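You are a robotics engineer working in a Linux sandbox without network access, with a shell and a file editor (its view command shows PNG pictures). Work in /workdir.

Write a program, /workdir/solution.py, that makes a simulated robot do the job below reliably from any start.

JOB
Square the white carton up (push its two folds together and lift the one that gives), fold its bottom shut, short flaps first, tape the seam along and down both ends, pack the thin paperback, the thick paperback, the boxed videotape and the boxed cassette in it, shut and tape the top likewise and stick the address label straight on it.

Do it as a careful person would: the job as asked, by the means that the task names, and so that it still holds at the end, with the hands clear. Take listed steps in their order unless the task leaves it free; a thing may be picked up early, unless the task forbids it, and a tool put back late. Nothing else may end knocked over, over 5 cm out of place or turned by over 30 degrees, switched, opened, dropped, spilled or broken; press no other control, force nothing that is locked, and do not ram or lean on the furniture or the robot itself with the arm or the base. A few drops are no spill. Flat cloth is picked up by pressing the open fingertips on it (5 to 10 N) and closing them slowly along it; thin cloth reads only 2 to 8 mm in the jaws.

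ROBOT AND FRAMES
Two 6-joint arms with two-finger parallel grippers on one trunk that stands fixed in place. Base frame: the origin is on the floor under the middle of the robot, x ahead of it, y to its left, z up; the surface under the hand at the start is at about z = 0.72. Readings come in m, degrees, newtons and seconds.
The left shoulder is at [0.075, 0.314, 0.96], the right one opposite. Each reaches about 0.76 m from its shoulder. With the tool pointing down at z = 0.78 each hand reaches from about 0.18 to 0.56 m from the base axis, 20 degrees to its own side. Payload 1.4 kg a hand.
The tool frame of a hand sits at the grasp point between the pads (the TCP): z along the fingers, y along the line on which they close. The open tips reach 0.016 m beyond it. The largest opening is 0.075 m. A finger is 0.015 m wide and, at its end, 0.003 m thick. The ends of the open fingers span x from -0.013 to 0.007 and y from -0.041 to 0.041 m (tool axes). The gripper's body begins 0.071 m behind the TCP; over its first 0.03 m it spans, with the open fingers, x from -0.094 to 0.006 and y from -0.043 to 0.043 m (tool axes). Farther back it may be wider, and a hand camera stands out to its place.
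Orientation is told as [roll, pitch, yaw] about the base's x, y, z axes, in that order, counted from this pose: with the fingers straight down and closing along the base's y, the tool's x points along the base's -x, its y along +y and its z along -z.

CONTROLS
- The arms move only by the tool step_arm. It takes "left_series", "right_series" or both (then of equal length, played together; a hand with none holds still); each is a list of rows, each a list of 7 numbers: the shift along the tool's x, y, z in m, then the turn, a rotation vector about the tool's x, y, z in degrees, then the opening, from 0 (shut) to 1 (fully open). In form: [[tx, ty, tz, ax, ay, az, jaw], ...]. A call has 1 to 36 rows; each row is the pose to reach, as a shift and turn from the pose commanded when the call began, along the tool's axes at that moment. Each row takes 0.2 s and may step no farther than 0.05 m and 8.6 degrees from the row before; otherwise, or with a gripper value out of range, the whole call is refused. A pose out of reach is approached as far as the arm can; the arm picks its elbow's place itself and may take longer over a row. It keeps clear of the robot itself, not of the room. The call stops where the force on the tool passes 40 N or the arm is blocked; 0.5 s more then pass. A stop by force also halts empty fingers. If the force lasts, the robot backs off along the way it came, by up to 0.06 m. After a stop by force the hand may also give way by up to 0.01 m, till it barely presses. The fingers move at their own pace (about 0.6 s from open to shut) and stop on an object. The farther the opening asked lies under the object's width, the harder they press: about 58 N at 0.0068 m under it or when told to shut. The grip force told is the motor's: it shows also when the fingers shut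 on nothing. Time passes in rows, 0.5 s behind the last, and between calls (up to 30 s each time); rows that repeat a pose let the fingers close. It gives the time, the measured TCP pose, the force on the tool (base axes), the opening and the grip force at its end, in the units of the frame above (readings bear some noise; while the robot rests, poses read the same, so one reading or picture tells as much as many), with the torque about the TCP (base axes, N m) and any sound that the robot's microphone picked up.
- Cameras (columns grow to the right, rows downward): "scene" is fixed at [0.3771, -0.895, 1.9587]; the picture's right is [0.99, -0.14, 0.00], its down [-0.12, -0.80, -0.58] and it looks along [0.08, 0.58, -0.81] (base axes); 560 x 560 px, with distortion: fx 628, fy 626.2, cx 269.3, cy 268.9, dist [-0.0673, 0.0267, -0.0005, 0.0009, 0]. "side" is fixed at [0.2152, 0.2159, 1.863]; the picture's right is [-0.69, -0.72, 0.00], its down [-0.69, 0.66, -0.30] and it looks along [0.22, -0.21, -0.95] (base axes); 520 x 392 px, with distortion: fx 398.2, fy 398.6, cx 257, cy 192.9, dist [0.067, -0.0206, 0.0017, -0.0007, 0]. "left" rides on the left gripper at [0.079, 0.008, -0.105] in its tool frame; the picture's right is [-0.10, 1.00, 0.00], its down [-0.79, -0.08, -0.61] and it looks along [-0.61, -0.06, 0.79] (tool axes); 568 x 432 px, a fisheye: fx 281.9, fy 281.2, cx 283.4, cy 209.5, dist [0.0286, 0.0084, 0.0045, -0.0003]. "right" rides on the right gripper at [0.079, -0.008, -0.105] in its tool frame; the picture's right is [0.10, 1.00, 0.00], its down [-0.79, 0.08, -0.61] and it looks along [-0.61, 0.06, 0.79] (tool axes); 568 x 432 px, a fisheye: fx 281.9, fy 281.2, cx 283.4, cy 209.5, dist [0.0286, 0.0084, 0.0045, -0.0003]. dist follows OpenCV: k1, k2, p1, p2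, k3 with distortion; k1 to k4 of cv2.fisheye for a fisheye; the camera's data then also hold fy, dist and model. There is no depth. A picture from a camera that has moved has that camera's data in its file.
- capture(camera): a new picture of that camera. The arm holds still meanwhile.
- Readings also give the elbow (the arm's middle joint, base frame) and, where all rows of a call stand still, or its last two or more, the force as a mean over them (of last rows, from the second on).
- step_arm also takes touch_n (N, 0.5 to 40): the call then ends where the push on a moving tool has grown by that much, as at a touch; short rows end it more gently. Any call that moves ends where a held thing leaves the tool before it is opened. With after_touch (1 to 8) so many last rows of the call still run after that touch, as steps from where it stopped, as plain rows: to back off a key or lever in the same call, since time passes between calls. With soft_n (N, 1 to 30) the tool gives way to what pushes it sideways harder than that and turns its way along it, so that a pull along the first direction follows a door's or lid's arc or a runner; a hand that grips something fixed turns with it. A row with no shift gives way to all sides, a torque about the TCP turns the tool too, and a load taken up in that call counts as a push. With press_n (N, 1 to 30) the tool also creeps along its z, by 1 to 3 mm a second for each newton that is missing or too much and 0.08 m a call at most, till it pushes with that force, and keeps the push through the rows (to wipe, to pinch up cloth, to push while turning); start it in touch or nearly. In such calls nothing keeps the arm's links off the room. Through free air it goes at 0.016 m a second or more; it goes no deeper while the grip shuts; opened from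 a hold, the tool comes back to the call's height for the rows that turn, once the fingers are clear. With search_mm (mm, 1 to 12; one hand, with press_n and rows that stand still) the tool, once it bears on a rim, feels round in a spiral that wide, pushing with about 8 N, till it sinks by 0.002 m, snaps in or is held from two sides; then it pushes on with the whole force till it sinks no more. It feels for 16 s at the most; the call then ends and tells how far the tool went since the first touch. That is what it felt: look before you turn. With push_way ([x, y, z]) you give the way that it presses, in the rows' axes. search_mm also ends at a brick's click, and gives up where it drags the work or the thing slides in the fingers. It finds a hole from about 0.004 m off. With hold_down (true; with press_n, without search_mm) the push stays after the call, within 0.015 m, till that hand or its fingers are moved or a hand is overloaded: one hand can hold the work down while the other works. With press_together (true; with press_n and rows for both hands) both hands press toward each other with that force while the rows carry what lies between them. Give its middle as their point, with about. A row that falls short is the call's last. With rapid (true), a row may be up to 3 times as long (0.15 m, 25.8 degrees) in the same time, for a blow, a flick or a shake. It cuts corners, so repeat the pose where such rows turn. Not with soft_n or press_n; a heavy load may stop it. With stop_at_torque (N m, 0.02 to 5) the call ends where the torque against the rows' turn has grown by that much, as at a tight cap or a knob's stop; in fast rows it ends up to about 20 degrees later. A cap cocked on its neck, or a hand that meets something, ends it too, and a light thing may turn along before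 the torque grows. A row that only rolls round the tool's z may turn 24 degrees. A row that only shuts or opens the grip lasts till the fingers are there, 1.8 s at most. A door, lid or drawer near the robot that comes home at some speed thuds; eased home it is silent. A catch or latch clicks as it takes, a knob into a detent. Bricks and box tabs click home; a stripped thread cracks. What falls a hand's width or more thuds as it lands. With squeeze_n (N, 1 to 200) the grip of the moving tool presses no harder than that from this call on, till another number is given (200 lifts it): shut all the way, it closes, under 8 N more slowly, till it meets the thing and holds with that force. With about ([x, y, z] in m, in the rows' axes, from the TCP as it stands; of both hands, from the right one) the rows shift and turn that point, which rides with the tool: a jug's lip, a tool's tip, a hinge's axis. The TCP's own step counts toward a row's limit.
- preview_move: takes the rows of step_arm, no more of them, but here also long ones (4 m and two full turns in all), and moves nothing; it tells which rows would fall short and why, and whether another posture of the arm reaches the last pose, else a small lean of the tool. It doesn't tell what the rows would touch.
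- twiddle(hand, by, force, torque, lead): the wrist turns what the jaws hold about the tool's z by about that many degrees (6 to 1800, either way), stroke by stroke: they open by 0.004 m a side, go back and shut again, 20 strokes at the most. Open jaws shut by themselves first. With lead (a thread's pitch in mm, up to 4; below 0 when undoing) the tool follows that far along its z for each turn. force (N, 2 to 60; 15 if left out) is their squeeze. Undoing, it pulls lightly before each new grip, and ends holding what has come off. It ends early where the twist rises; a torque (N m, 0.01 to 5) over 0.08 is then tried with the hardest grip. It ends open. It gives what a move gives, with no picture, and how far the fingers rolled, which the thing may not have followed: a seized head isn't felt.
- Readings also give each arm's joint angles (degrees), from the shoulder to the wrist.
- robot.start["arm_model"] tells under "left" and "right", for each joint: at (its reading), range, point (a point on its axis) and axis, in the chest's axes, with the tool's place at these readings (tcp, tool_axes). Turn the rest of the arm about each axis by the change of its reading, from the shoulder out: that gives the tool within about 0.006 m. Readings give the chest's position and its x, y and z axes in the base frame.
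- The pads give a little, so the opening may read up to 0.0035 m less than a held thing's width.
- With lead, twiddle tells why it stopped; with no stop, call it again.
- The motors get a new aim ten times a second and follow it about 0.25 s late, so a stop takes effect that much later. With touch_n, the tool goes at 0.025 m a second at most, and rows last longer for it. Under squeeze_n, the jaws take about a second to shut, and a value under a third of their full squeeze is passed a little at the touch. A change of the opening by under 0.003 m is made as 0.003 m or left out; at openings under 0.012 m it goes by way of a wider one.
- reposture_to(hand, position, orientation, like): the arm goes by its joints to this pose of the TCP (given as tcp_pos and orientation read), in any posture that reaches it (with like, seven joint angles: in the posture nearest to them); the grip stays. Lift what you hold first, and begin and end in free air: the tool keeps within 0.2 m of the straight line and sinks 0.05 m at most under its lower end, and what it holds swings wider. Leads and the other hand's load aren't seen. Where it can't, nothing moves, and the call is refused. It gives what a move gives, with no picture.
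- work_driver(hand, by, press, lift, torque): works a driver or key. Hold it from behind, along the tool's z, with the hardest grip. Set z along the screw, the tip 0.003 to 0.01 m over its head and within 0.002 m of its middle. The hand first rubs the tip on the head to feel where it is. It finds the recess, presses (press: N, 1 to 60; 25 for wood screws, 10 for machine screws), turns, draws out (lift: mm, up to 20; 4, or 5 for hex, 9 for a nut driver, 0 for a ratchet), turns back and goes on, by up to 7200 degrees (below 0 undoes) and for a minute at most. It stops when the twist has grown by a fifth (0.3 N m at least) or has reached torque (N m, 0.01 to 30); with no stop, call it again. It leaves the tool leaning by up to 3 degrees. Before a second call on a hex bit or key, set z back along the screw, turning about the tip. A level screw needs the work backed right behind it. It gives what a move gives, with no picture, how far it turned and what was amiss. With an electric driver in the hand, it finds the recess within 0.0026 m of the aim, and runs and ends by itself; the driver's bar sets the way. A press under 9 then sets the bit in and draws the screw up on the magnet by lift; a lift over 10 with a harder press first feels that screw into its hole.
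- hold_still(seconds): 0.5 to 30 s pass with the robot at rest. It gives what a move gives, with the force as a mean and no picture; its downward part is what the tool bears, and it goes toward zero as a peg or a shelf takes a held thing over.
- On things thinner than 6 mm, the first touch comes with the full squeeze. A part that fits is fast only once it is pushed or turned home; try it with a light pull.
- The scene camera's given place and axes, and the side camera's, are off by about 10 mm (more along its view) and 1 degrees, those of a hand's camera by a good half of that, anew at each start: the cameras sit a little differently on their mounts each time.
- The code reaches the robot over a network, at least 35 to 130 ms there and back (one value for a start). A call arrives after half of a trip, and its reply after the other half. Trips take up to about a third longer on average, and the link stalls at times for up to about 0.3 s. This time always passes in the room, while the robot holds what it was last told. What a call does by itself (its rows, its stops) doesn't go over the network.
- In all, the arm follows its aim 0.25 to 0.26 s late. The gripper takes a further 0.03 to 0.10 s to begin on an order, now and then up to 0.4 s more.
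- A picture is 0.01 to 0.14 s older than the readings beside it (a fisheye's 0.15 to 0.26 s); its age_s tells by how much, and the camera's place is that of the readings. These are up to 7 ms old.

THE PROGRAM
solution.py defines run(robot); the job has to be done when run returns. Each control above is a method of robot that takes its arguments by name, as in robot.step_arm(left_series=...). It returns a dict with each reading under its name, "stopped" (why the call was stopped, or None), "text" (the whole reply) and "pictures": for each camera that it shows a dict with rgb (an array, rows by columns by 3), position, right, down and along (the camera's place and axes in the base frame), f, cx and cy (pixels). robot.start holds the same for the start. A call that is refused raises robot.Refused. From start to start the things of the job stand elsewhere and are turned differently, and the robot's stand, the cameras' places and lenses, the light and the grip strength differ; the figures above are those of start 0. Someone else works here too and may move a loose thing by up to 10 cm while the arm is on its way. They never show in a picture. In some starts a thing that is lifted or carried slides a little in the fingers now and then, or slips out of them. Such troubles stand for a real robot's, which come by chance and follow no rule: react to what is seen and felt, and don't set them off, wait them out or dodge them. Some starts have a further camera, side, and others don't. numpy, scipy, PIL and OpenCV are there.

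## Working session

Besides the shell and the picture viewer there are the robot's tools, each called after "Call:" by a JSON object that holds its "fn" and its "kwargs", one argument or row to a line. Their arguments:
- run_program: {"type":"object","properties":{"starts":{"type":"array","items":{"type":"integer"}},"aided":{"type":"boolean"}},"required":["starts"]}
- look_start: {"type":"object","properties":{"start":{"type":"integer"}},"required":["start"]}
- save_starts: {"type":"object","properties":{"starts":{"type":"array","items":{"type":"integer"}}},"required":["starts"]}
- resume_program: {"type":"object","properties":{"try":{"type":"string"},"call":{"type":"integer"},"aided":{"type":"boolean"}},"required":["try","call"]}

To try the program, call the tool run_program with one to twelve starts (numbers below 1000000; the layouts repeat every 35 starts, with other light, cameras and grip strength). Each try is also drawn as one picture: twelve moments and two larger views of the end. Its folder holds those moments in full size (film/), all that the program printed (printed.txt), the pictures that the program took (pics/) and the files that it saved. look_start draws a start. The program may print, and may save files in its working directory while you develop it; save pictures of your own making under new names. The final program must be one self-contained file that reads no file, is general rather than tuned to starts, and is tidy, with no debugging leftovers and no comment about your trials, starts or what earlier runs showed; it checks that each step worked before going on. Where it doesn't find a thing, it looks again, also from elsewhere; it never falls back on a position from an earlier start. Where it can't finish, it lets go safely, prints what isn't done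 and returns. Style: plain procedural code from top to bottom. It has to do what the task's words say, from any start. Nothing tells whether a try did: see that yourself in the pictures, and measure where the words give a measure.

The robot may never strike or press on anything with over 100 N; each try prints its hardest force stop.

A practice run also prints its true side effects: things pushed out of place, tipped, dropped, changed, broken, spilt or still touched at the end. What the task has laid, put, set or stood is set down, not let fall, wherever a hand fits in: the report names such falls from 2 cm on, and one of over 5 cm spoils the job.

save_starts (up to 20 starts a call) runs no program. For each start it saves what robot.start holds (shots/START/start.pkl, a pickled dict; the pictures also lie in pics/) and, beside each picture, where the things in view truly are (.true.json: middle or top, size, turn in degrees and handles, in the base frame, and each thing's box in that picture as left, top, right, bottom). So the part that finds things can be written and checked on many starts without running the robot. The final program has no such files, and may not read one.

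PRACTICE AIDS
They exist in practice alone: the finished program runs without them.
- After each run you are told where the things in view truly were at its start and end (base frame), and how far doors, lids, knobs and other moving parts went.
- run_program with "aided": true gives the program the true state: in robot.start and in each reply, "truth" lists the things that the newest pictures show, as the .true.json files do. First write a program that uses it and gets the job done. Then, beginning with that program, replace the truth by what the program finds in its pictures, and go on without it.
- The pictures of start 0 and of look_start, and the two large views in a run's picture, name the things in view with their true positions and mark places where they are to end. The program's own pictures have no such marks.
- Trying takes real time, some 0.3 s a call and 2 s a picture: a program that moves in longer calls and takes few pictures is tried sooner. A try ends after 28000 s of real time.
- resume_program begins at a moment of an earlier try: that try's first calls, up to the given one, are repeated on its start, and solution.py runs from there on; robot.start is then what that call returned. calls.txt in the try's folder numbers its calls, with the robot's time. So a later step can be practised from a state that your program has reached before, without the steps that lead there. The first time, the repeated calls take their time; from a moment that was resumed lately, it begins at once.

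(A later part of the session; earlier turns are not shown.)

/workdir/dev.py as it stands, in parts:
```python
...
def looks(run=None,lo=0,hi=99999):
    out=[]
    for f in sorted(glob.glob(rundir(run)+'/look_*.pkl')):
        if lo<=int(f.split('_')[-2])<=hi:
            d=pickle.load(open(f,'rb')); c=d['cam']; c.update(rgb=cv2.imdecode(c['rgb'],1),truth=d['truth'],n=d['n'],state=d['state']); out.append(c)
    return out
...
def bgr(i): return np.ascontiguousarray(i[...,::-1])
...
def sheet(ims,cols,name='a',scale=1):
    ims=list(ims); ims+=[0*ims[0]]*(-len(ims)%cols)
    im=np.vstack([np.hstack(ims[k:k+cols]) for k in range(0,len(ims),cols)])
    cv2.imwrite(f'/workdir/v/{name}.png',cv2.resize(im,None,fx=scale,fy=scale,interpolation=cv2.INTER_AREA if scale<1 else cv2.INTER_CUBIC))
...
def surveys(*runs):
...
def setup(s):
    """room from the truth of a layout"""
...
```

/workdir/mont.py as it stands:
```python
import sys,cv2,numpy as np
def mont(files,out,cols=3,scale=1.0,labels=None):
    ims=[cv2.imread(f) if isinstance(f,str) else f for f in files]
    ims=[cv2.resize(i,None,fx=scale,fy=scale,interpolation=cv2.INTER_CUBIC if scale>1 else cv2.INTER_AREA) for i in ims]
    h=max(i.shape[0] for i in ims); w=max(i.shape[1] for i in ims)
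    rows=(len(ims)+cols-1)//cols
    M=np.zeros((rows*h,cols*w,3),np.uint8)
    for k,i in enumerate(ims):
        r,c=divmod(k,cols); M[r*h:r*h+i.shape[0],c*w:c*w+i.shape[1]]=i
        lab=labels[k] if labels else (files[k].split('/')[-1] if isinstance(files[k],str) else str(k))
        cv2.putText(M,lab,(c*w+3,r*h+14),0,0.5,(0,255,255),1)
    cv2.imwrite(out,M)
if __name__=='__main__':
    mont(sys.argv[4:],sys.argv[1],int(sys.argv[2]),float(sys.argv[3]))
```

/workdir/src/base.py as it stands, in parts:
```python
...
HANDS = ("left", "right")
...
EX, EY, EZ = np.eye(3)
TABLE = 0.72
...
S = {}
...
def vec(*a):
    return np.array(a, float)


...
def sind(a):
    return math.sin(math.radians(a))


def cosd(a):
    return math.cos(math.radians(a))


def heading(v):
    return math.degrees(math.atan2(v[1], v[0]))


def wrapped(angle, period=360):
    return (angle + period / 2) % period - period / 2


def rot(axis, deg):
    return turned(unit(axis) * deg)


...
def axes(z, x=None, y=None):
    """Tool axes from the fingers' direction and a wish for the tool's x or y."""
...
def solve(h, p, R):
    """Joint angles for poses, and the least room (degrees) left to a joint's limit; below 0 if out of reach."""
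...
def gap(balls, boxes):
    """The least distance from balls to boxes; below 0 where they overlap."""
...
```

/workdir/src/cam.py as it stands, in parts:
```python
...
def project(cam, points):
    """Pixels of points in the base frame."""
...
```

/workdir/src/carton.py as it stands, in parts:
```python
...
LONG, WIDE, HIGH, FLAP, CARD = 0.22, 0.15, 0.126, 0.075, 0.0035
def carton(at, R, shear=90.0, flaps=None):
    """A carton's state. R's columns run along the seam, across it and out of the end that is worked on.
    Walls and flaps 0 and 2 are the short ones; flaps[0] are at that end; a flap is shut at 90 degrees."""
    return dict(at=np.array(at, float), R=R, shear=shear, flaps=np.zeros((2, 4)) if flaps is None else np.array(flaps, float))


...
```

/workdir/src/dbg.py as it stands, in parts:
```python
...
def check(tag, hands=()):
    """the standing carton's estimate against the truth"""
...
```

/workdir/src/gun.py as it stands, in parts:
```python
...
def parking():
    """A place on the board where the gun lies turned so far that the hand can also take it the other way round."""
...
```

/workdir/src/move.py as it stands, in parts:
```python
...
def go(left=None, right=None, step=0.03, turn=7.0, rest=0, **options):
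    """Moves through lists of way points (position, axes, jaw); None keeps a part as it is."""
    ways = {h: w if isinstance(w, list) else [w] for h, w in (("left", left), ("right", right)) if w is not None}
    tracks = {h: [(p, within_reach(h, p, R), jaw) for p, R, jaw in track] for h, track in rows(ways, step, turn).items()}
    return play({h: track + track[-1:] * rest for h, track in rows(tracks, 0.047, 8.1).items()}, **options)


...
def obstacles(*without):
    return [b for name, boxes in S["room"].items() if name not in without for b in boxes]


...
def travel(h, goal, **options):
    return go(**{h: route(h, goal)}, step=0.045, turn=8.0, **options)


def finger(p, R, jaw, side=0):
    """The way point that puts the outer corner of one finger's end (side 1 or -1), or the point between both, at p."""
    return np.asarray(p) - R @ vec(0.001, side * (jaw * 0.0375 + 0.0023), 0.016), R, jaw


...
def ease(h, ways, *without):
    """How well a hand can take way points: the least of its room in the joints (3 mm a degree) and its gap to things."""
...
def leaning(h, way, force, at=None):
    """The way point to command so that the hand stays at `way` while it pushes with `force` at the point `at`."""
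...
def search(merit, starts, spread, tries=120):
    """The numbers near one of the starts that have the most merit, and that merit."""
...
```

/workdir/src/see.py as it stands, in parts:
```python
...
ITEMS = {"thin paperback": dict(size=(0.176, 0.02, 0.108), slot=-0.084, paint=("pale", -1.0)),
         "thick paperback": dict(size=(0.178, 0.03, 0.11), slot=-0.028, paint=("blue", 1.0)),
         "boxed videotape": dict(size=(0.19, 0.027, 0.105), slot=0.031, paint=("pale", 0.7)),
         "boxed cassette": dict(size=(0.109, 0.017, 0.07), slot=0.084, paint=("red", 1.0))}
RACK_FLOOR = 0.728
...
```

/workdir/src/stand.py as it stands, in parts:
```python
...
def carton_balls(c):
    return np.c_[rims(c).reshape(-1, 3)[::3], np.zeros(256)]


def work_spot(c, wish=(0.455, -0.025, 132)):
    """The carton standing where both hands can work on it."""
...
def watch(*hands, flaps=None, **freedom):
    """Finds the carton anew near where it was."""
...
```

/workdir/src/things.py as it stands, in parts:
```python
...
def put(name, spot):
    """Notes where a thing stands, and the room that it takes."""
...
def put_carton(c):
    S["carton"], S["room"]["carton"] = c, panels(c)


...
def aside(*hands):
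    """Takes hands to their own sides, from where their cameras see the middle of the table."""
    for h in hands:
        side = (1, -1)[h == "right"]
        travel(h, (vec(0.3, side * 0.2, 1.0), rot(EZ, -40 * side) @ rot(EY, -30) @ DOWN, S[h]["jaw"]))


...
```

```bash
cd /workdir && cat > src/turn.py <<'E'


# ---------------------------------------------------------------- turning the carton over

def end_grip(h, x, c, clear=0.0, force=0.0):
    """A hand's shut fingertips at the middle of an end wall; x tells how it is toed in, pitched and rolled."""
    side = (1, -1)[h == "right"]
    d, m, u = c["R"].T
    R = axes(-side * sind(x[0]) * d - cosd(x[0]) * (cosd(x[1]) * u + sind(x[1]) * m), x=d) @ rot(EZ, x[2] - 90)
    return leaning(h, finger(c["at"] + side * (LONG / 2 + CARD + 0.002 + clear) * d - 0.008 * u, R, 0), -side * force * d)


def tipped(c, goal, s, lift=0.014):
    """The standing carton, part of its way to lying at (x, y, azimuth) with the open end toward the robot."""
    R = rot(EZ, (goal[2] - heading(c["R"][:, 0])) * min(1, 1.6 * s)) @ rot(c["R"][:, 0], 90 * s) @ c["R"]
    at = c["at"] + (goal - c["at"]) * s * (2 - s)
    at[2] = TABLE + lift - R[2] @ vec(0, -WIDE / 2 - CARD, -HIGH / 2 - FLAP)
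    return carton(at, R, c["shear"], c["flaps"])


def best_tipping(c):
    """Where to lay the carton, and the two hands' grips for that."""
    wish, things = vec(0.45, 0, 90, 36, 76, 0, 36, 76, 0), obstacles("table", "carton")

    def merit(x):
        path = [tipped(c, x[:3], s) for s in (0.3, 0.6, 1)]
        least = min(0.02, min(gap(carton_balls(now), things) for now in path), x[0] - 0.1 - S["edge"], (min(x[3], x[6]) - 22) / 250)
        for h, grip in zip(HANDS, (x[3:6], x[6:])):
            ways = [end_grip(h, grip, now) for now in path] + [end_grip(h, grip, now, 0.02) for now in (c, path[-1])]
            least = min(least, ease(h, ways, "carton"))
        return least - np.abs(x - wish) @ (0.06, 0.06, 2e-4, 1e-4, 5e-5, 3e-4, 1e-4, 5e-5, 3e-4)
    x, room = search(merit, [wish], (0.012, 0.015, 4, 4, 6, 4, 4, 6, 4), 120)
    log("   tipping", np.round(x, 3), room)
    return x[:3], dict(left=x[3:6], right=x[6:])


def lay_down():
    """Takes the standing carton between both hands and lays it on its side."""
    c = S["carton"]
    goal, grips = best_tipping(c)
    end = tipped(c, goal, 1, 0)

    def both(*steps):
        return {h: [end_grip(h, grips[h], *step) for step in steps] for h in HANDS}
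    for h, ways in both((c, 0.025)).items():
        travel(h, ways[0])
    go(**both((c, 0.004), (c,), (c, 0, 7)), step=0.007, rest=1)
    check("squeezed", HANDS)
    go(**both(*[(tipped(c, goal, s), 0, 7) for s in np.linspace(0, 1, 9)], (tipped(c, goal, 1, -0.003), 0, 7)), step=0.015, turn=5)
    go(**both((end,), (end, 0.02)), step=0.012)
    put_carton(carton(end["at"], end["R"] * vec(-1, 1, -1), 90, c["flaps"][::-1]))
    aside(*HANDS)
    watch(*HANDS, shift=0.03, turn=10)
    check("lying")
E
cat > /tmp/a.py <<'E'
exec(open('dev.py').read())
for s in range(35):
    log=lambda *a:None
    setup(s); put('gun',parking())
    c=carton(vec(0.44,-0.04,0.858),rot(EZ,136),90,[[90]*4,[0]*4]); c=work_spot(c,(0.442,-0.04,136))
    log=lambda *a:print(s,np.round(c['at'][:2],3),*a[1:-1],round(a[-1],3))
    best_tipping(c)
E
time python3 /tmp/a.py | sed -E 's/ +/ /g'
```

```text
0 [ 0.442 -0.04 ] [ 0.449 -0.002 89.929 36.094 76.082 -0.21 36.099 76.813 -0.1 ] 0.02
1 [ 0.442 -0.04 ] [ 0.42 0.002 89.366 35.407 76.071 1.112 35.176 60.572 0.149] 0.017
2 [ 0.442 -0.04 ] [ 0.452 0.021 88.174 36.802 70.887 -0.043 40.117 78.658 -0.799] 0.017
3 [ 0.442 -0.04 ] [ 0.449 -0.037 84.253 31.498 75.221 -0.39 36.519 62.088 -2.454] 0.014
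4 [ 0.442 -0.04 ] [ 0.453 -0.001 81.762 35.979 77.027 0.249 36.909 55.292 -0.511] 0.017
5 [ 0.442 -0.04 ] [ 0.45 0.001 84.168 37.079 77.331 -1.109 39.024 59.823 -0.879] 0.017
6 [0.445 0.008] [ 0.45 0.02 89.454 34.292 75.985 0.076 39.459 70.447 -0.362] 0.018
7 [ 0.442 -0.04 ] [ 0.45 -0.002 85.009 36.081 81.935 0.06 34.403 60.404 -0.915] 0.017
8 [ 0.442 -0.017] [ 0.453 -0.001 81.762 35.979 77.027 0.249 36.909 55.292 -0.511] 0.017
9 [ 0.442 -0.04 ] [ 0.453 0.002 85.353 35.016 77.053 -0.536 33.416 61.876 0.237] 0.017
10 [ 0.442 -0.04 ] [ 0.45 0. 90. 36. 76. 0. 36. 76. 0. ] 0.02
11 [ 0.442 -0.04 ] [ 0.45 0.001 86.025 36.365 75.955 -0.488 36.62 64.55 -0.014] 0.018
12 [ 0.442 -0.04 ] [ 0.448 0.017 87.323 35.912 74.025 0.438 36.846 61.71 -0.102] 0.017
13 [0.442 0.005] [ 0.45 0. 87.346 34.278 78.775 0.103 32.263 64.252 0.358] 0.018
14 [ 0.442 -0.04 ] [ 0.45 -0.002 85.009 36.081 81.935 0.06 34.403 60.404 -0.915] 0.017
15 [ 0.441 -0.027] [ 0.453 -0.001 81.762 35.979 77.027 0.249 36.909 55.292 -0.511] 0.017
16 [ 0.442 -0.04 ] [ 0.449 0.003 89.892 33.546 77.338 -0.311 38.262 79.416 -0.07 ] 0.019
17 [ 0.442 -0.04 ] [ 0.45 0. 90. 36. 76. 0. 36. 76. 0. ] 0.02
18 [ 0.442 -0.04 ] [ 0.444 -0.002 85.976 30.392 83.429 2.128 34.725 61.296 0.452] 0.016
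19 [ 0.442 -0.04 ] [ 0.449 -0.006 90.602 28.616 77.425 -0.01 35.866 73.583 -0.87 ] 0.018
20 [ 0.442 -0.04 ] [ 0.45 0.003 85.191 34.819 77.786 0.59 35.999 61.187 -0.137] 0.018
21 [ 0.442 -0.025] [ 0.45 0. 90. 36. 76. 0. 36. 76. 0. ] 0.02
22 [ 0.442 -0.04 ] [ 0.449 -0.003 81.381 32.442 81.175 0.212 36.888 55.586 -0.808] 0.016
23 [ 0.442 -0.04 ] [ 0.436 -0.012 93.046 30.889 83.38 5.435 31.626 72.566 0.273] 0.015
24 [0.441 0.001] [ 0.448 -0.002 89.467 30.112 82.847 0.626 40.776 64.216 0.206] 0.017
25 [ 0.442 -0.04 ] [ 0.452 -0.001 90.582 31.417 77.559 0.702 34.101 77.111 -0.198] 0.019
26 [ 0.442 -0.04 ] [ 0.447 -0.001 90. 33.582 74.827 0.068 37.321 76.113 -0.04 ] 0.019
27 [ 0.442 -0.035] [ 0.442 0.009 88.228 35.393 73.784 -1.354 36.088 61.892 1.21 ] 0.017
28 [ 0.441 -0.031] [ 0.452 -0.001 87. 39.024 78.276 0.349 36.329 62.479 0.073] 0.018
29 [ 0.442 -0.026] [ 0.453 -0.001 81.762 35.979 77.027 0.249 36.909 55.292 -0.511] 0.017
30 [ 0.442 -0.04 ] [ 0.448 -0.007 89.981 29.481 76.087 0.629 27.542 74. 0.005] 0.018
31 [ 0.442 -0.04 ] [ 0.455 0.002 87.669 37.251 69.823 0.013 39.31 64.45 0.013] 0.018
32 [ 0.442 -0.04 ] [ 0.447 -0.001 90. 33.582 74.827 0.068 37.321 76.113 -0.04 ] 0.019
33 [ 0.442 -0.04 ] [ 0.446 0.001 87.423 31.547 80.795 -2.517 38.25 61.3 -0.152] 0.017
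34 [ 0.442 -0.04 ] [ 0.451 0.002 89.308 29.747 75.831 0.132 36.685 75.869 0.053] 0.019
real	1m7.704s
user	1m6.896s
sys	0m0.134s
```

```bash
cd /workdir && rm -f v/a.png; cat > /tmp/a.py <<'E'
exec(open('dev.py').read())
for s in range(35):
    setup(s); out=f"{s:2d} rack {np.round(S['rack'][0][:2],2)} "
    for n,it in ITEMS.items():
        at,yaw=S[n]; v=at-S['left']['shoulder']; r=np.hypot(*v[:2]); a=wrapped(yaw-heading(v),180); u=rot(EZ,heading(v)+a)@EX
        top=RACK_FLOOR+it['size'][2]; ok=[]
        for th in range(-30,50,2):
            R=axes(sind(th)*u-cosd(th)*EZ,x=-u); p=vec(at[0],at[1],top-0.008)
            if solve('left',p,R)[1]>3: ok.append(th)
        out+=f"| r{r:.2f} a{a:4.0f} {(min(ok),max(ok)) if ok else '--'} "
    print(out)
L=[l for l in looks('073_start9') if l['name'] in ('scene','left')]
C=surveys()[9]; best=sorted([c for c in C if c['name']=='left'],key=lambda c:np.linalg.norm(project(c,np.array([[0.58,0.35,0.78]]))[0]-(284,180)))[:2]
sheet([bgr(c['rgb']) for c in best],2)
E
python3 /tmp/a.py
```

```text
 0 rack [0.47 0.33] | r0.38 a  16 (-18, 48) | r0.40 a  23 (-16, 48) | r0.43 a  31 (-12, 48) | r0.46 a  36 (-8, 48) 
 1 rack [0.48 0.41] | r0.46 a  24 (-2, 48) | r0.44 a  18 (-8, 48) | r0.43 a  10 (-10, 48) | r0.42 a   3 (-14, 48) 
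 2 rack [0.36 0.39] | r0.34 a -28 (-28, 48) | r0.32 a -19 (-30, 48) | r0.30 a  -8 (-30, 48) | r0.30 a   2 (-30, 48) 
 3 rack [0.5  0.27] | r0.37 a  58 (-30, 48) | r0.42 a  62 (-28, 48) | r0.47 a  66 (-12, 48) | r0.52 a  68 (10, 48) 
 4 rack [0.55 0.4 ] | r0.43 a  50 (-16, 48) | r0.48 a  54 (-2, 48) | r0.53 a  58 (18, 48) | r0.57 a  61 (40, 48) 
 5 rack [0.43 0.38] | r0.45 a -64 (-20, 48) | r0.40 a -61 (-30, 48) | r0.35 a -56 (-30, 48) | r0.31 a -50 (-30, 48) 
 6 rack [0.41 0.51] | r0.43 a  16 (-10, 48) | r0.41 a   9 (-12, 48) | r0.41 a   1 (-14, 48) | r0.41 a  -7 (-16, 48) 
 7 rack [0.6  0.39] | r0.59 a -40 (36, 48) | r0.56 a -35 (24, 48) | r0.53 a -30 (16, 48) | r0.50 a -25 (6, 48) 
 8 rack [0.45 0.4 ] | r0.46 a  47 (-8, 48) | r0.42 a  42 (-16, 48) | r0.38 a  36 (-22, 48) | r0.35 a  29 (-30, 48) 
 9 rack [0.58 0.35] | r0.59 a -54 (42, 48) | r0.55 a -50 (24, 48) | r0.50 a -46 (8, 48) | r0.47 a -41 (-6, 48) 
10 rack [0.41 0.33] | r0.37 a  22 (-20, 48) | r0.36 a  13 (-22, 48) | r0.35 a   4 (-24, 48) | r0.35 a  -5 (-28, 48) 
11 rack [0.44 0.35] | r0.39 a  -6 (-18, 48) | r0.38 a   3 (-18, 48) | r0.39 a  11 (-16, 48) | r0.40 a  19 (-18, 48) 
12 rack [0.57 0.34] | r0.53 a -18 (16, 48) | r0.51 a -12 (12, 48) | r0.51 a  -5 (10, 48) | r0.50 a   1 (8, 48) 
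13 rack [0.4  0.44] | r0.30 a  46 (-30, 48) | r0.34 a  52 (-30, 48) | r0.39 a  57 (-30, 48) | r0.44 a  61 (-24, 48) 
14 rack [0.54 0.33] | r0.56 a  89 -- | r0.51 a  89 (-6, 32) | r0.45 a  89 (-30, 48) | r0.40 a  88 (-30, 48) 
15 rack [0.38 0.4 ] | r0.42 a  77 (-30, 48) | r0.36 a  75 (-30, 48) | r0.31 a  72 (-30, 48) | r0.26 a  69 (-30, 48) 
16 rack [0.46 0.35] | r0.33 a  61 (-30, 48) | r0.38 a  65 (-30, 48) | r0.44 a  68 (-28, 48) | r0.49 a  71 (-10, 48) 
17 rack [0.44 0.43] | r0.44 a  34 (-10, 48) | r0.41 a  27 (-16, 48) | r0.38 a  20 (-18, 48) | r0.37 a  12 (-24, 48) 
18 rack [0.58 0.26] | r0.61 a -80 -- | r0.55 a -79 -- | r0.50 a -78 (-6, 48) | r0.44 a -77 (-30, 48) 
19 rack [0.45 0.29] | r0.30 a -87 (-30, 48) | r0.36 a -87 (-30, 48) | r0.42 a -88 (-30, 48) | r0.47 a -88 (-30, 48) 
20 rack [0.49 0.33] | r0.49 a -52 (4, 48) | r0.45 a -48 (-12, 48) | r0.41 a -42 (-20, 48) | r0.37 a -36 (-28, 48) 
21 rack [0.43 0.44] | r0.31 a  87 (-30, 48) | r0.37 a  87 (-30, 48) | r0.43 a  88 (-30, 48) | r0.48 a  88 (-30, 48) 
22 rack [0.52 0.31] | r0.47 a  17 (2, 48) | r0.46 a  10 (-2, 48) | r0.45 a   3 (-4, 48) | r0.45 a  -4 (-4, 48) 
23 rack [0.55 0.27] | r0.54 a  38 (18, 48) | r0.50 a  33 (8, 48) | r0.47 a  27 (0, 48) | r0.45 a  21 (-6, 48) 
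24 rack [0.58 0.47] | r0.56 a  14 (24, 48) | r0.55 a   8 (20, 48) | r0.55 a   2 (18, 48) | r0.55 a  -3 (18, 48) 
25 rack [0.46 0.27] | r0.36 a  24 (-24, 48) | r0.38 a  31 (-20, 48) | r0.42 a  38 (-16, 48) | r0.45 a  44 (-10, 48) 
26 rack [0.41 0.33] | r0.27 a  64 (-30, 48) | r0.32 a  69 (-30, 48) | r0.38 a  72 (-30, 48) | r0.43 a  74 (-30, 48) 
27 rack [0.42 0.36] | r0.36 a   2 (-22, 48) | r0.36 a  -7 (-22, 48) | r0.37 a -16 (-20, 48) | r0.39 a -23 (-22, 48) 
28 rack [0.53 0.43] | r0.55 a -53 (24, 48) | r0.50 a -49 (8, 48) | r0.46 a -44 (-6, 48) | r0.43 a -39 (-18, 48) 
29 rack [0.39 0.4 ] | r0.26 a  83 (-30, 48) | r0.32 a  84 (-30, 48) | r0.38 a  85 (-30, 48) | r0.43 a  86 (-30, 48) 
30 rack [0.47 0.31] | r0.44 a  30 (-8, 48) | r0.42 a  23 (-12, 48) | r0.40 a  15 (-16, 48) | r0.39 a   8 (-20, 48) 
31 rack [0.5  0.35] | r0.36 a -77 (-30, 48) | r0.41 a -79 (-30, 48) | r0.47 a -80 (-30, 48) | r0.52 a -81 (14, 48) 
32 rack [0.43 0.35] | r0.36 a   5 (-22, 48) | r0.37 a  13 (-22, 48) | r0.38 a  22 (-20, 48) | r0.41 a  29 (-20, 48) 
33 rack [0.55 0.35] | r0.56 a  58 (32, 48) | r0.51 a  54 (12, 48) | r0.47 a  50 (-6, 48) | r0.43 a  46 (-20, 48) 
34 rack [0.41 0.3 ] | r0.43 a -81 (-30, 48) | r0.37 a -80 (-30, 48) | r0.32 a -78 (-30, 48) | r0.26 a -76 (-30, 48) 
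```

View /workdir/v/a.png

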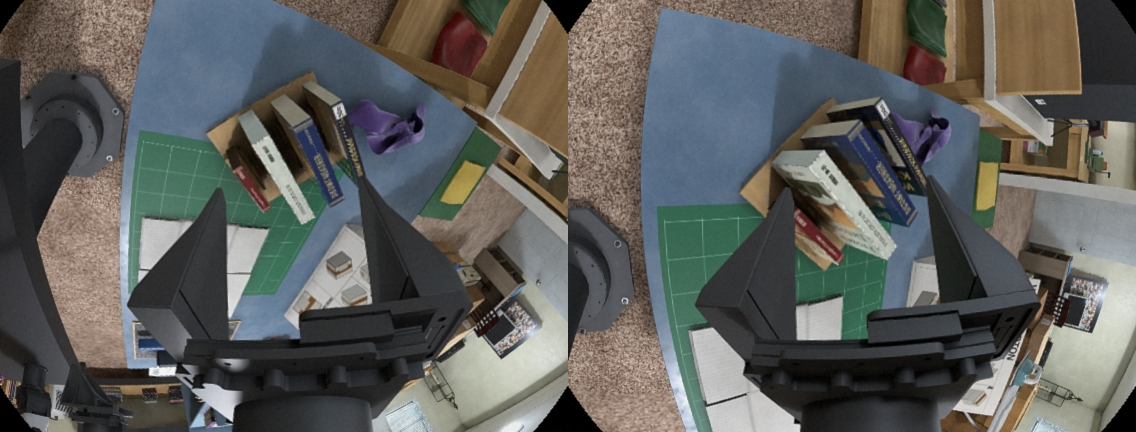

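```bash
cd /workdir && cat mk.sh && cat src/ORDER && wc -l src/*.py && cat exp/f1.py && cat src/base.py
```

```text
#!/bin/bash
# usage: [RES="run:call run:call"] mk.sh exp/file.py   (sources listed in src/ORDER)
f=$1; shift
cat $(sed 's#.*#src/&.py#' src/ORDER) src/dbg.py > solution.py
if [ -n "$RES" ]; then python3 - >> solution.py <<P
import pickle,glob,base64,zlib
out=[]
for item in "$RES".split():
    run,call=item.split(':')
    d=(glob.glob('runs/'+run) or glob.glob('runs/'+run+'_*'))[0]; best=None
    with open(d+'/states.pkl','rb') as f:
        while True:
            try: n,st=pickle.load(f)
            except EOFError: break
            if n==int(call) and not best: best=(n,st)
    assert best, item
    out.append(best)
print('_RESUME = "%s"'%base64.b64encode(zlib.compress(pickle.dumps(out))).decode())
P
fi
cat $f >> solution.py
python3 -c "import ast;ast.parse(open('solution.py').read())"
base
move
cam
calib
see
carton
things
square
stand
fold
gun
tape
turn
  205 src/base.py
   95 src/calib.py
   71 src/cam.py
  113 src/carton.py
  181 src/dbg.py
  123 src/fold.py
   97 src/gun.py
  213 src/move.py
   70 src/see.py
  173 src/square.py
   78 src/stand.py
   88 src/tape.py
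  137 src/things.py
   54 src/turn.py
 1698 total


def run(robot):
    robot = begin(robot)
    stages = [("found", find_things), ("square", square_up), ("stood", stand_up), ("short", lambda: fold_short_flaps(0.024)), ("long", fold_long_flaps), ("gun", fetch_gun), ("taped", tape_seam),
              ("laid", lay_down), ("turned", stand_up)]
    S["room"]["table"][1] = box((-0.1, 0, 0.68), (0.4, 0.8, 0.4))
    done = S.setdefault("done", [])
    if not done and "gun" in S:
        done += ["found"] + ["square"] * int(S["carton"]["shear"] > 45)
    if "gun" in S and "frame" not in S:
        align()
    for name, stage in stages:
        if name not in done:
            stage()
            done.append(name)
            if name == "found":
                align()
            mark(name)
import functools
import math
import numpy as np
import cv2
from scipy.spatial.transform import Rotation

HANDS = ("left", "right")
DOWN = np.diag([-1.0, 1.0, -1.0])
EX, EY, EZ = np.eye(3)
TABLE = 0.72
FINGER_END = np.array([0, 0, 0.016])
S = {}


class Trouble(Exception):
    """A step that can't be done."""


def vec(*a):
    return np.array(a, float)


def unit(v):
    v = np.asarray(v, float)
    return v / np.linalg.norm(v)


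def sind(a):
    return math.sin(math.radians(a))


def cosd(a):
    return math.cos(math.radians(a))


def heading(v):
    return math.degrees(math.atan2(v[1], v[0]))


def wrapped(angle, period=360):
    return (angle + period / 2) % period - period / 2


def rot(axis, deg):
    return turned(unit(axis) * deg)


def rotvec(R):
    return np.degrees(Rotation.from_matrix(R).as_rotvec())


def turned(degrees):
    """The rotation that a rotation vector stands for."""
    return cv2.Rodrigues(np.radians(degrees))[0]


def square(M):
    """The rotation nearest to M."""
    U, _, V = np.linalg.svd(M)
    return U @ V


def axes(z, x=None, y=None):
    """Tool axes from the fingers' direction and a wish for the tool's x or y."""
    z = unit(z)
    if x is not None:
        y = unit(np.cross(z, x))
    else:
        y = unit(np.asarray(y, float) - z * np.dot(y, z))
    return np.column_stack([np.cross(y, z), y, z])


# ---------------------------------------------------------------- arm model

JOINTS = [0, 1, 3, 4, 5, 6]
UPRIGHT = vec(0, 0, 90, 0, 90, 0)
SOFT = np.degrees(1 / vec(250, 320, 300, 17, 14, 8))    # degrees by which a motor yields to 1 N m
FLEX = vec(0.07, 0.05, 0.08, 0.28, 0.7, 0.8)            # degrees by which a link then bends, unseen by the motor


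def chain(points, dirs, angles, p, R):
    """Turns a tool pose and the joints themselves about the joints, from the shoulder out."""
    T, t, new_points, new_dirs = np.eye(3), np.zeros(3), [], []
    for a, c, d in zip(dirs, points, np.radians(angles)):
        new_points.append(T @ c + t)
        new_dirs.append(T @ a)
        J = cv2.Rodrigues(a * d)[0]
        t = t + T @ (c - J @ c)
        T = T @ J
    return T @ p + t, T @ R, np.array(new_points), np.array(new_dirs)


def load_arms(start):
    chest, A = np.array(start["chest position"]), np.array(start["chest axes"]).T
    for h in HANDS:
        m = start["arm_model"][h]
        rest = chain(chest + np.array(m["point"])[JOINTS] @ A.T, [unit(A @ m["axis"][j]) for j in JOINTS],
                     UPRIGHT - np.array(m["at"])[JOINTS], chest + A @ m["tcp"], square(A @ np.array(m["tool_axes"]).T))
        S[h] = dict(rest=rest, shoulder=rest[2][0], range=np.array(m["range"])[JOINTS], offset=np.zeros(6),
                    base=(np.zeros(3), np.eye(3)))


def forward(h, q):
    """TCP, tool axes, joint points and joint axes at the joint angles q."""
    p, R, points, dirs = S[h]["rest"]
    p, R, points, dirs = chain(points, dirs, q - UPRIGHT, p, R)
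    t, T = S[h]["base"]
    return T @ p + t, T @ R, points @ T.T + t, dirs @ T.T


def solve(h, p, R):
    """Joint angles for poses, and the least room (degrees) left to a joint's limit; below 0 if out of reach."""
    tcp, R0, pts, dirs = S[h]["rest"]
    t, T = S[h]["base"]
    p, R = (p - t) @ T, T.T @ R
    side = dirs[0, 2]
    wrist = vec(pts[4, 0], pts[4, 1], pts[5, 2])
    W = p + R @ (R0.T @ (wrist - tcp)) - pts[0]
    psi = np.arctan2(W[..., 1], W[..., 0])
    M = R @ R0.T
    c, s = np.cos(psi)[..., None], np.sin(psi)[..., None]
    r0, r1, r2 = c * M[..., 0, :] + s * M[..., 1, :], c * M[..., 1, :] - s * M[..., 0, :], M[..., 2, :]
    pitch, yaw = np.arctan2(-r2[..., 0], r0[..., 0]), np.arcsin(np.clip(r1[..., 0], -1, 1))
    roll = np.arctan2(-r1[..., 2], r1[..., 1])
    link = wrist[0] - pts[3, 0]
    x = np.hypot(W[..., 0], W[..., 1]) - link * np.cos(pitch) - (pts[1, 0] - pts[0, 0])
    z = W[..., 2] + link * np.sin(pitch) - (pts[1, 2] - pts[0, 2])
    upper, fore = pts[2, 2] - pts[1, 2], (pts[3] - pts[2])[[0, 2]]
    lower = np.linalg.norm(fore)
    cos = (x * x + z * z - upper ** 2 - lower ** 2) / (2 * upper * lower)
    bend = np.arccos(np.clip(cos, -1, 1))
    q2 = np.arctan2(x, z) - np.arctan2(lower * np.sin(bend), upper + lower * np.cos(bend))
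    q3 = bend + math.atan2(fore[1], fore[0])
    q = np.degrees(np.stack([side * psi, q2, q3, pitch - q2 - q3 + math.pi / 2, math.pi / 2 - side * yaw, side * roll], -1))
    low, high = S[h]["range"].T + S[h]["offset"]
    room = np.minimum(np.minimum(q - low, high - q).min(-1), np.degrees(bend) - 20)
    return q, np.where(cos > 1, -20 - 100 * (cos - 1), room)


def droop(h, q):
    """Degrees by which the links bend under their own weight."""
    p, R, points, dirs = forward(h, q)
    torque = np.zeros(6)
    for k, weight, at in ((2, 10, points[1:3].mean(0)), (3, 9, points[2:4].mean(0)), (4, 4, points[4]), (5, 4, points[5]),
                          (6, 7, p + R @ vec(-0.03, 0, -0.09))):
        torque[:k] -= weight * (dirs[:k, 0] * (at[1] - points[:k, 1]) - dirs[:k, 1] * (at[0] - points[:k, 0]))
    return FLEX * torque


def give(h, q, force, at):
    """Degrees by which the joints give way while the hand pushes with a force at a point."""
    _, _, points, dirs = forward(h, q)
    return np.cross(dirs, at - points) @ force * (SOFT + FLEX)


# ---------------------------------------------------------------- room for a hand

def line(a, b, n, radius):
    t = np.arange(n)[:, None] / (n - 1)
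    return np.append(a, radius) * (1 - t) + np.append(b, radius) * t


@functools.lru_cache(None)
def hand_balls(jaw):
    """Balls (x, y, z, radius) in the tool frame that outline the fingers and the palm."""
    w, parts = jaw * 0.0375, []
    for s in (-1, 1):
        for x0, x1, x2 in ((0.007, 0.007, 0.005), (0.001, -0.013, -0.035), (-0.005, -0.033, -0.075)):
            parts += [line((x0, s * (w + 0.0023), 0.016), (x1, s * (w + 0.009), -0.014), 4, 0),
                      line((x1, s * (w + 0.009), -0.014), (x2, s * (w + 0.028), -0.06), 5, 0),
                      line((x0, s * w, 0.016), (x2, s * w, -0.06), 5, 0)]
    return np.vstack(parts + [line((-0.088, y, -0.08), (-0.008, y, -0.08), 5, 0.016) for y in (-0.03, 0, 0.03)])


WRIST = np.vstack([line((-0.044, 0, -0.11), (-0.044, 0, -0.19), 4, 0.032), line((0, 0, -0.124), (0.07, 0, -0.122), 6, 0.007),
                   [(0.086, 0, -0.118, 0.022)]])
ARM_BALLS = len(WRIST) + 19


def arm_balls(h, p, R, jaw, q=None):
    """Balls in the base frame that outline the hand, what it holds, and last the wrist and the arm."""
    balls = np.vstack([hand_balls(round(jaw, 1))] + S[h].get("load", []) + [WRIST])
    _, _, points, dirs = forward(h, solve(h, p, R)[0] if q is None else q)
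    wrist, up = p + R @ vec(-0.044, 0, -0.166), dirs[4] * S[h]["rest"][3][4, 2]
    return np.vstack([np.c_[p + balls[:, :3] @ R.T, balls[:, 3]], line(wrist + 0.05 * up, wrist + 0.08 * up, 2, 0.045),
                      line(points[3], wrist + 0.06 * up, 3, 0.04), line(points[2], points[3], 7, 0.042),
                      line(points[1], points[2], 7, 0.042)])


def box(centre, size, R=np.eye(3)):
    return np.asarray(centre, float), np.asarray(size, float) / 2, R


def gap(balls, boxes):
    """The least distance from balls to boxes; below 0 where they overlap."""
    if not boxes:
        return 1.0
    centre, half, R = (np.array(part) for part in zip(*boxes))
    q = np.abs((balls[:, :3] - centre[:, None]) @ R) - half[:, None]
    return (np.sqrt((np.maximum(q, 0) ** 2).sum(2)) + np.minimum(q.max(2), 0) - balls[:, 3]).min()


def between(a, b):
    """The least distance between two sets of balls."""
    return (np.linalg.norm(a[:, None, :3] - b[None, :, :3], axis=2) - a[:, None, 3] - b[None, :, 3]).min()
```

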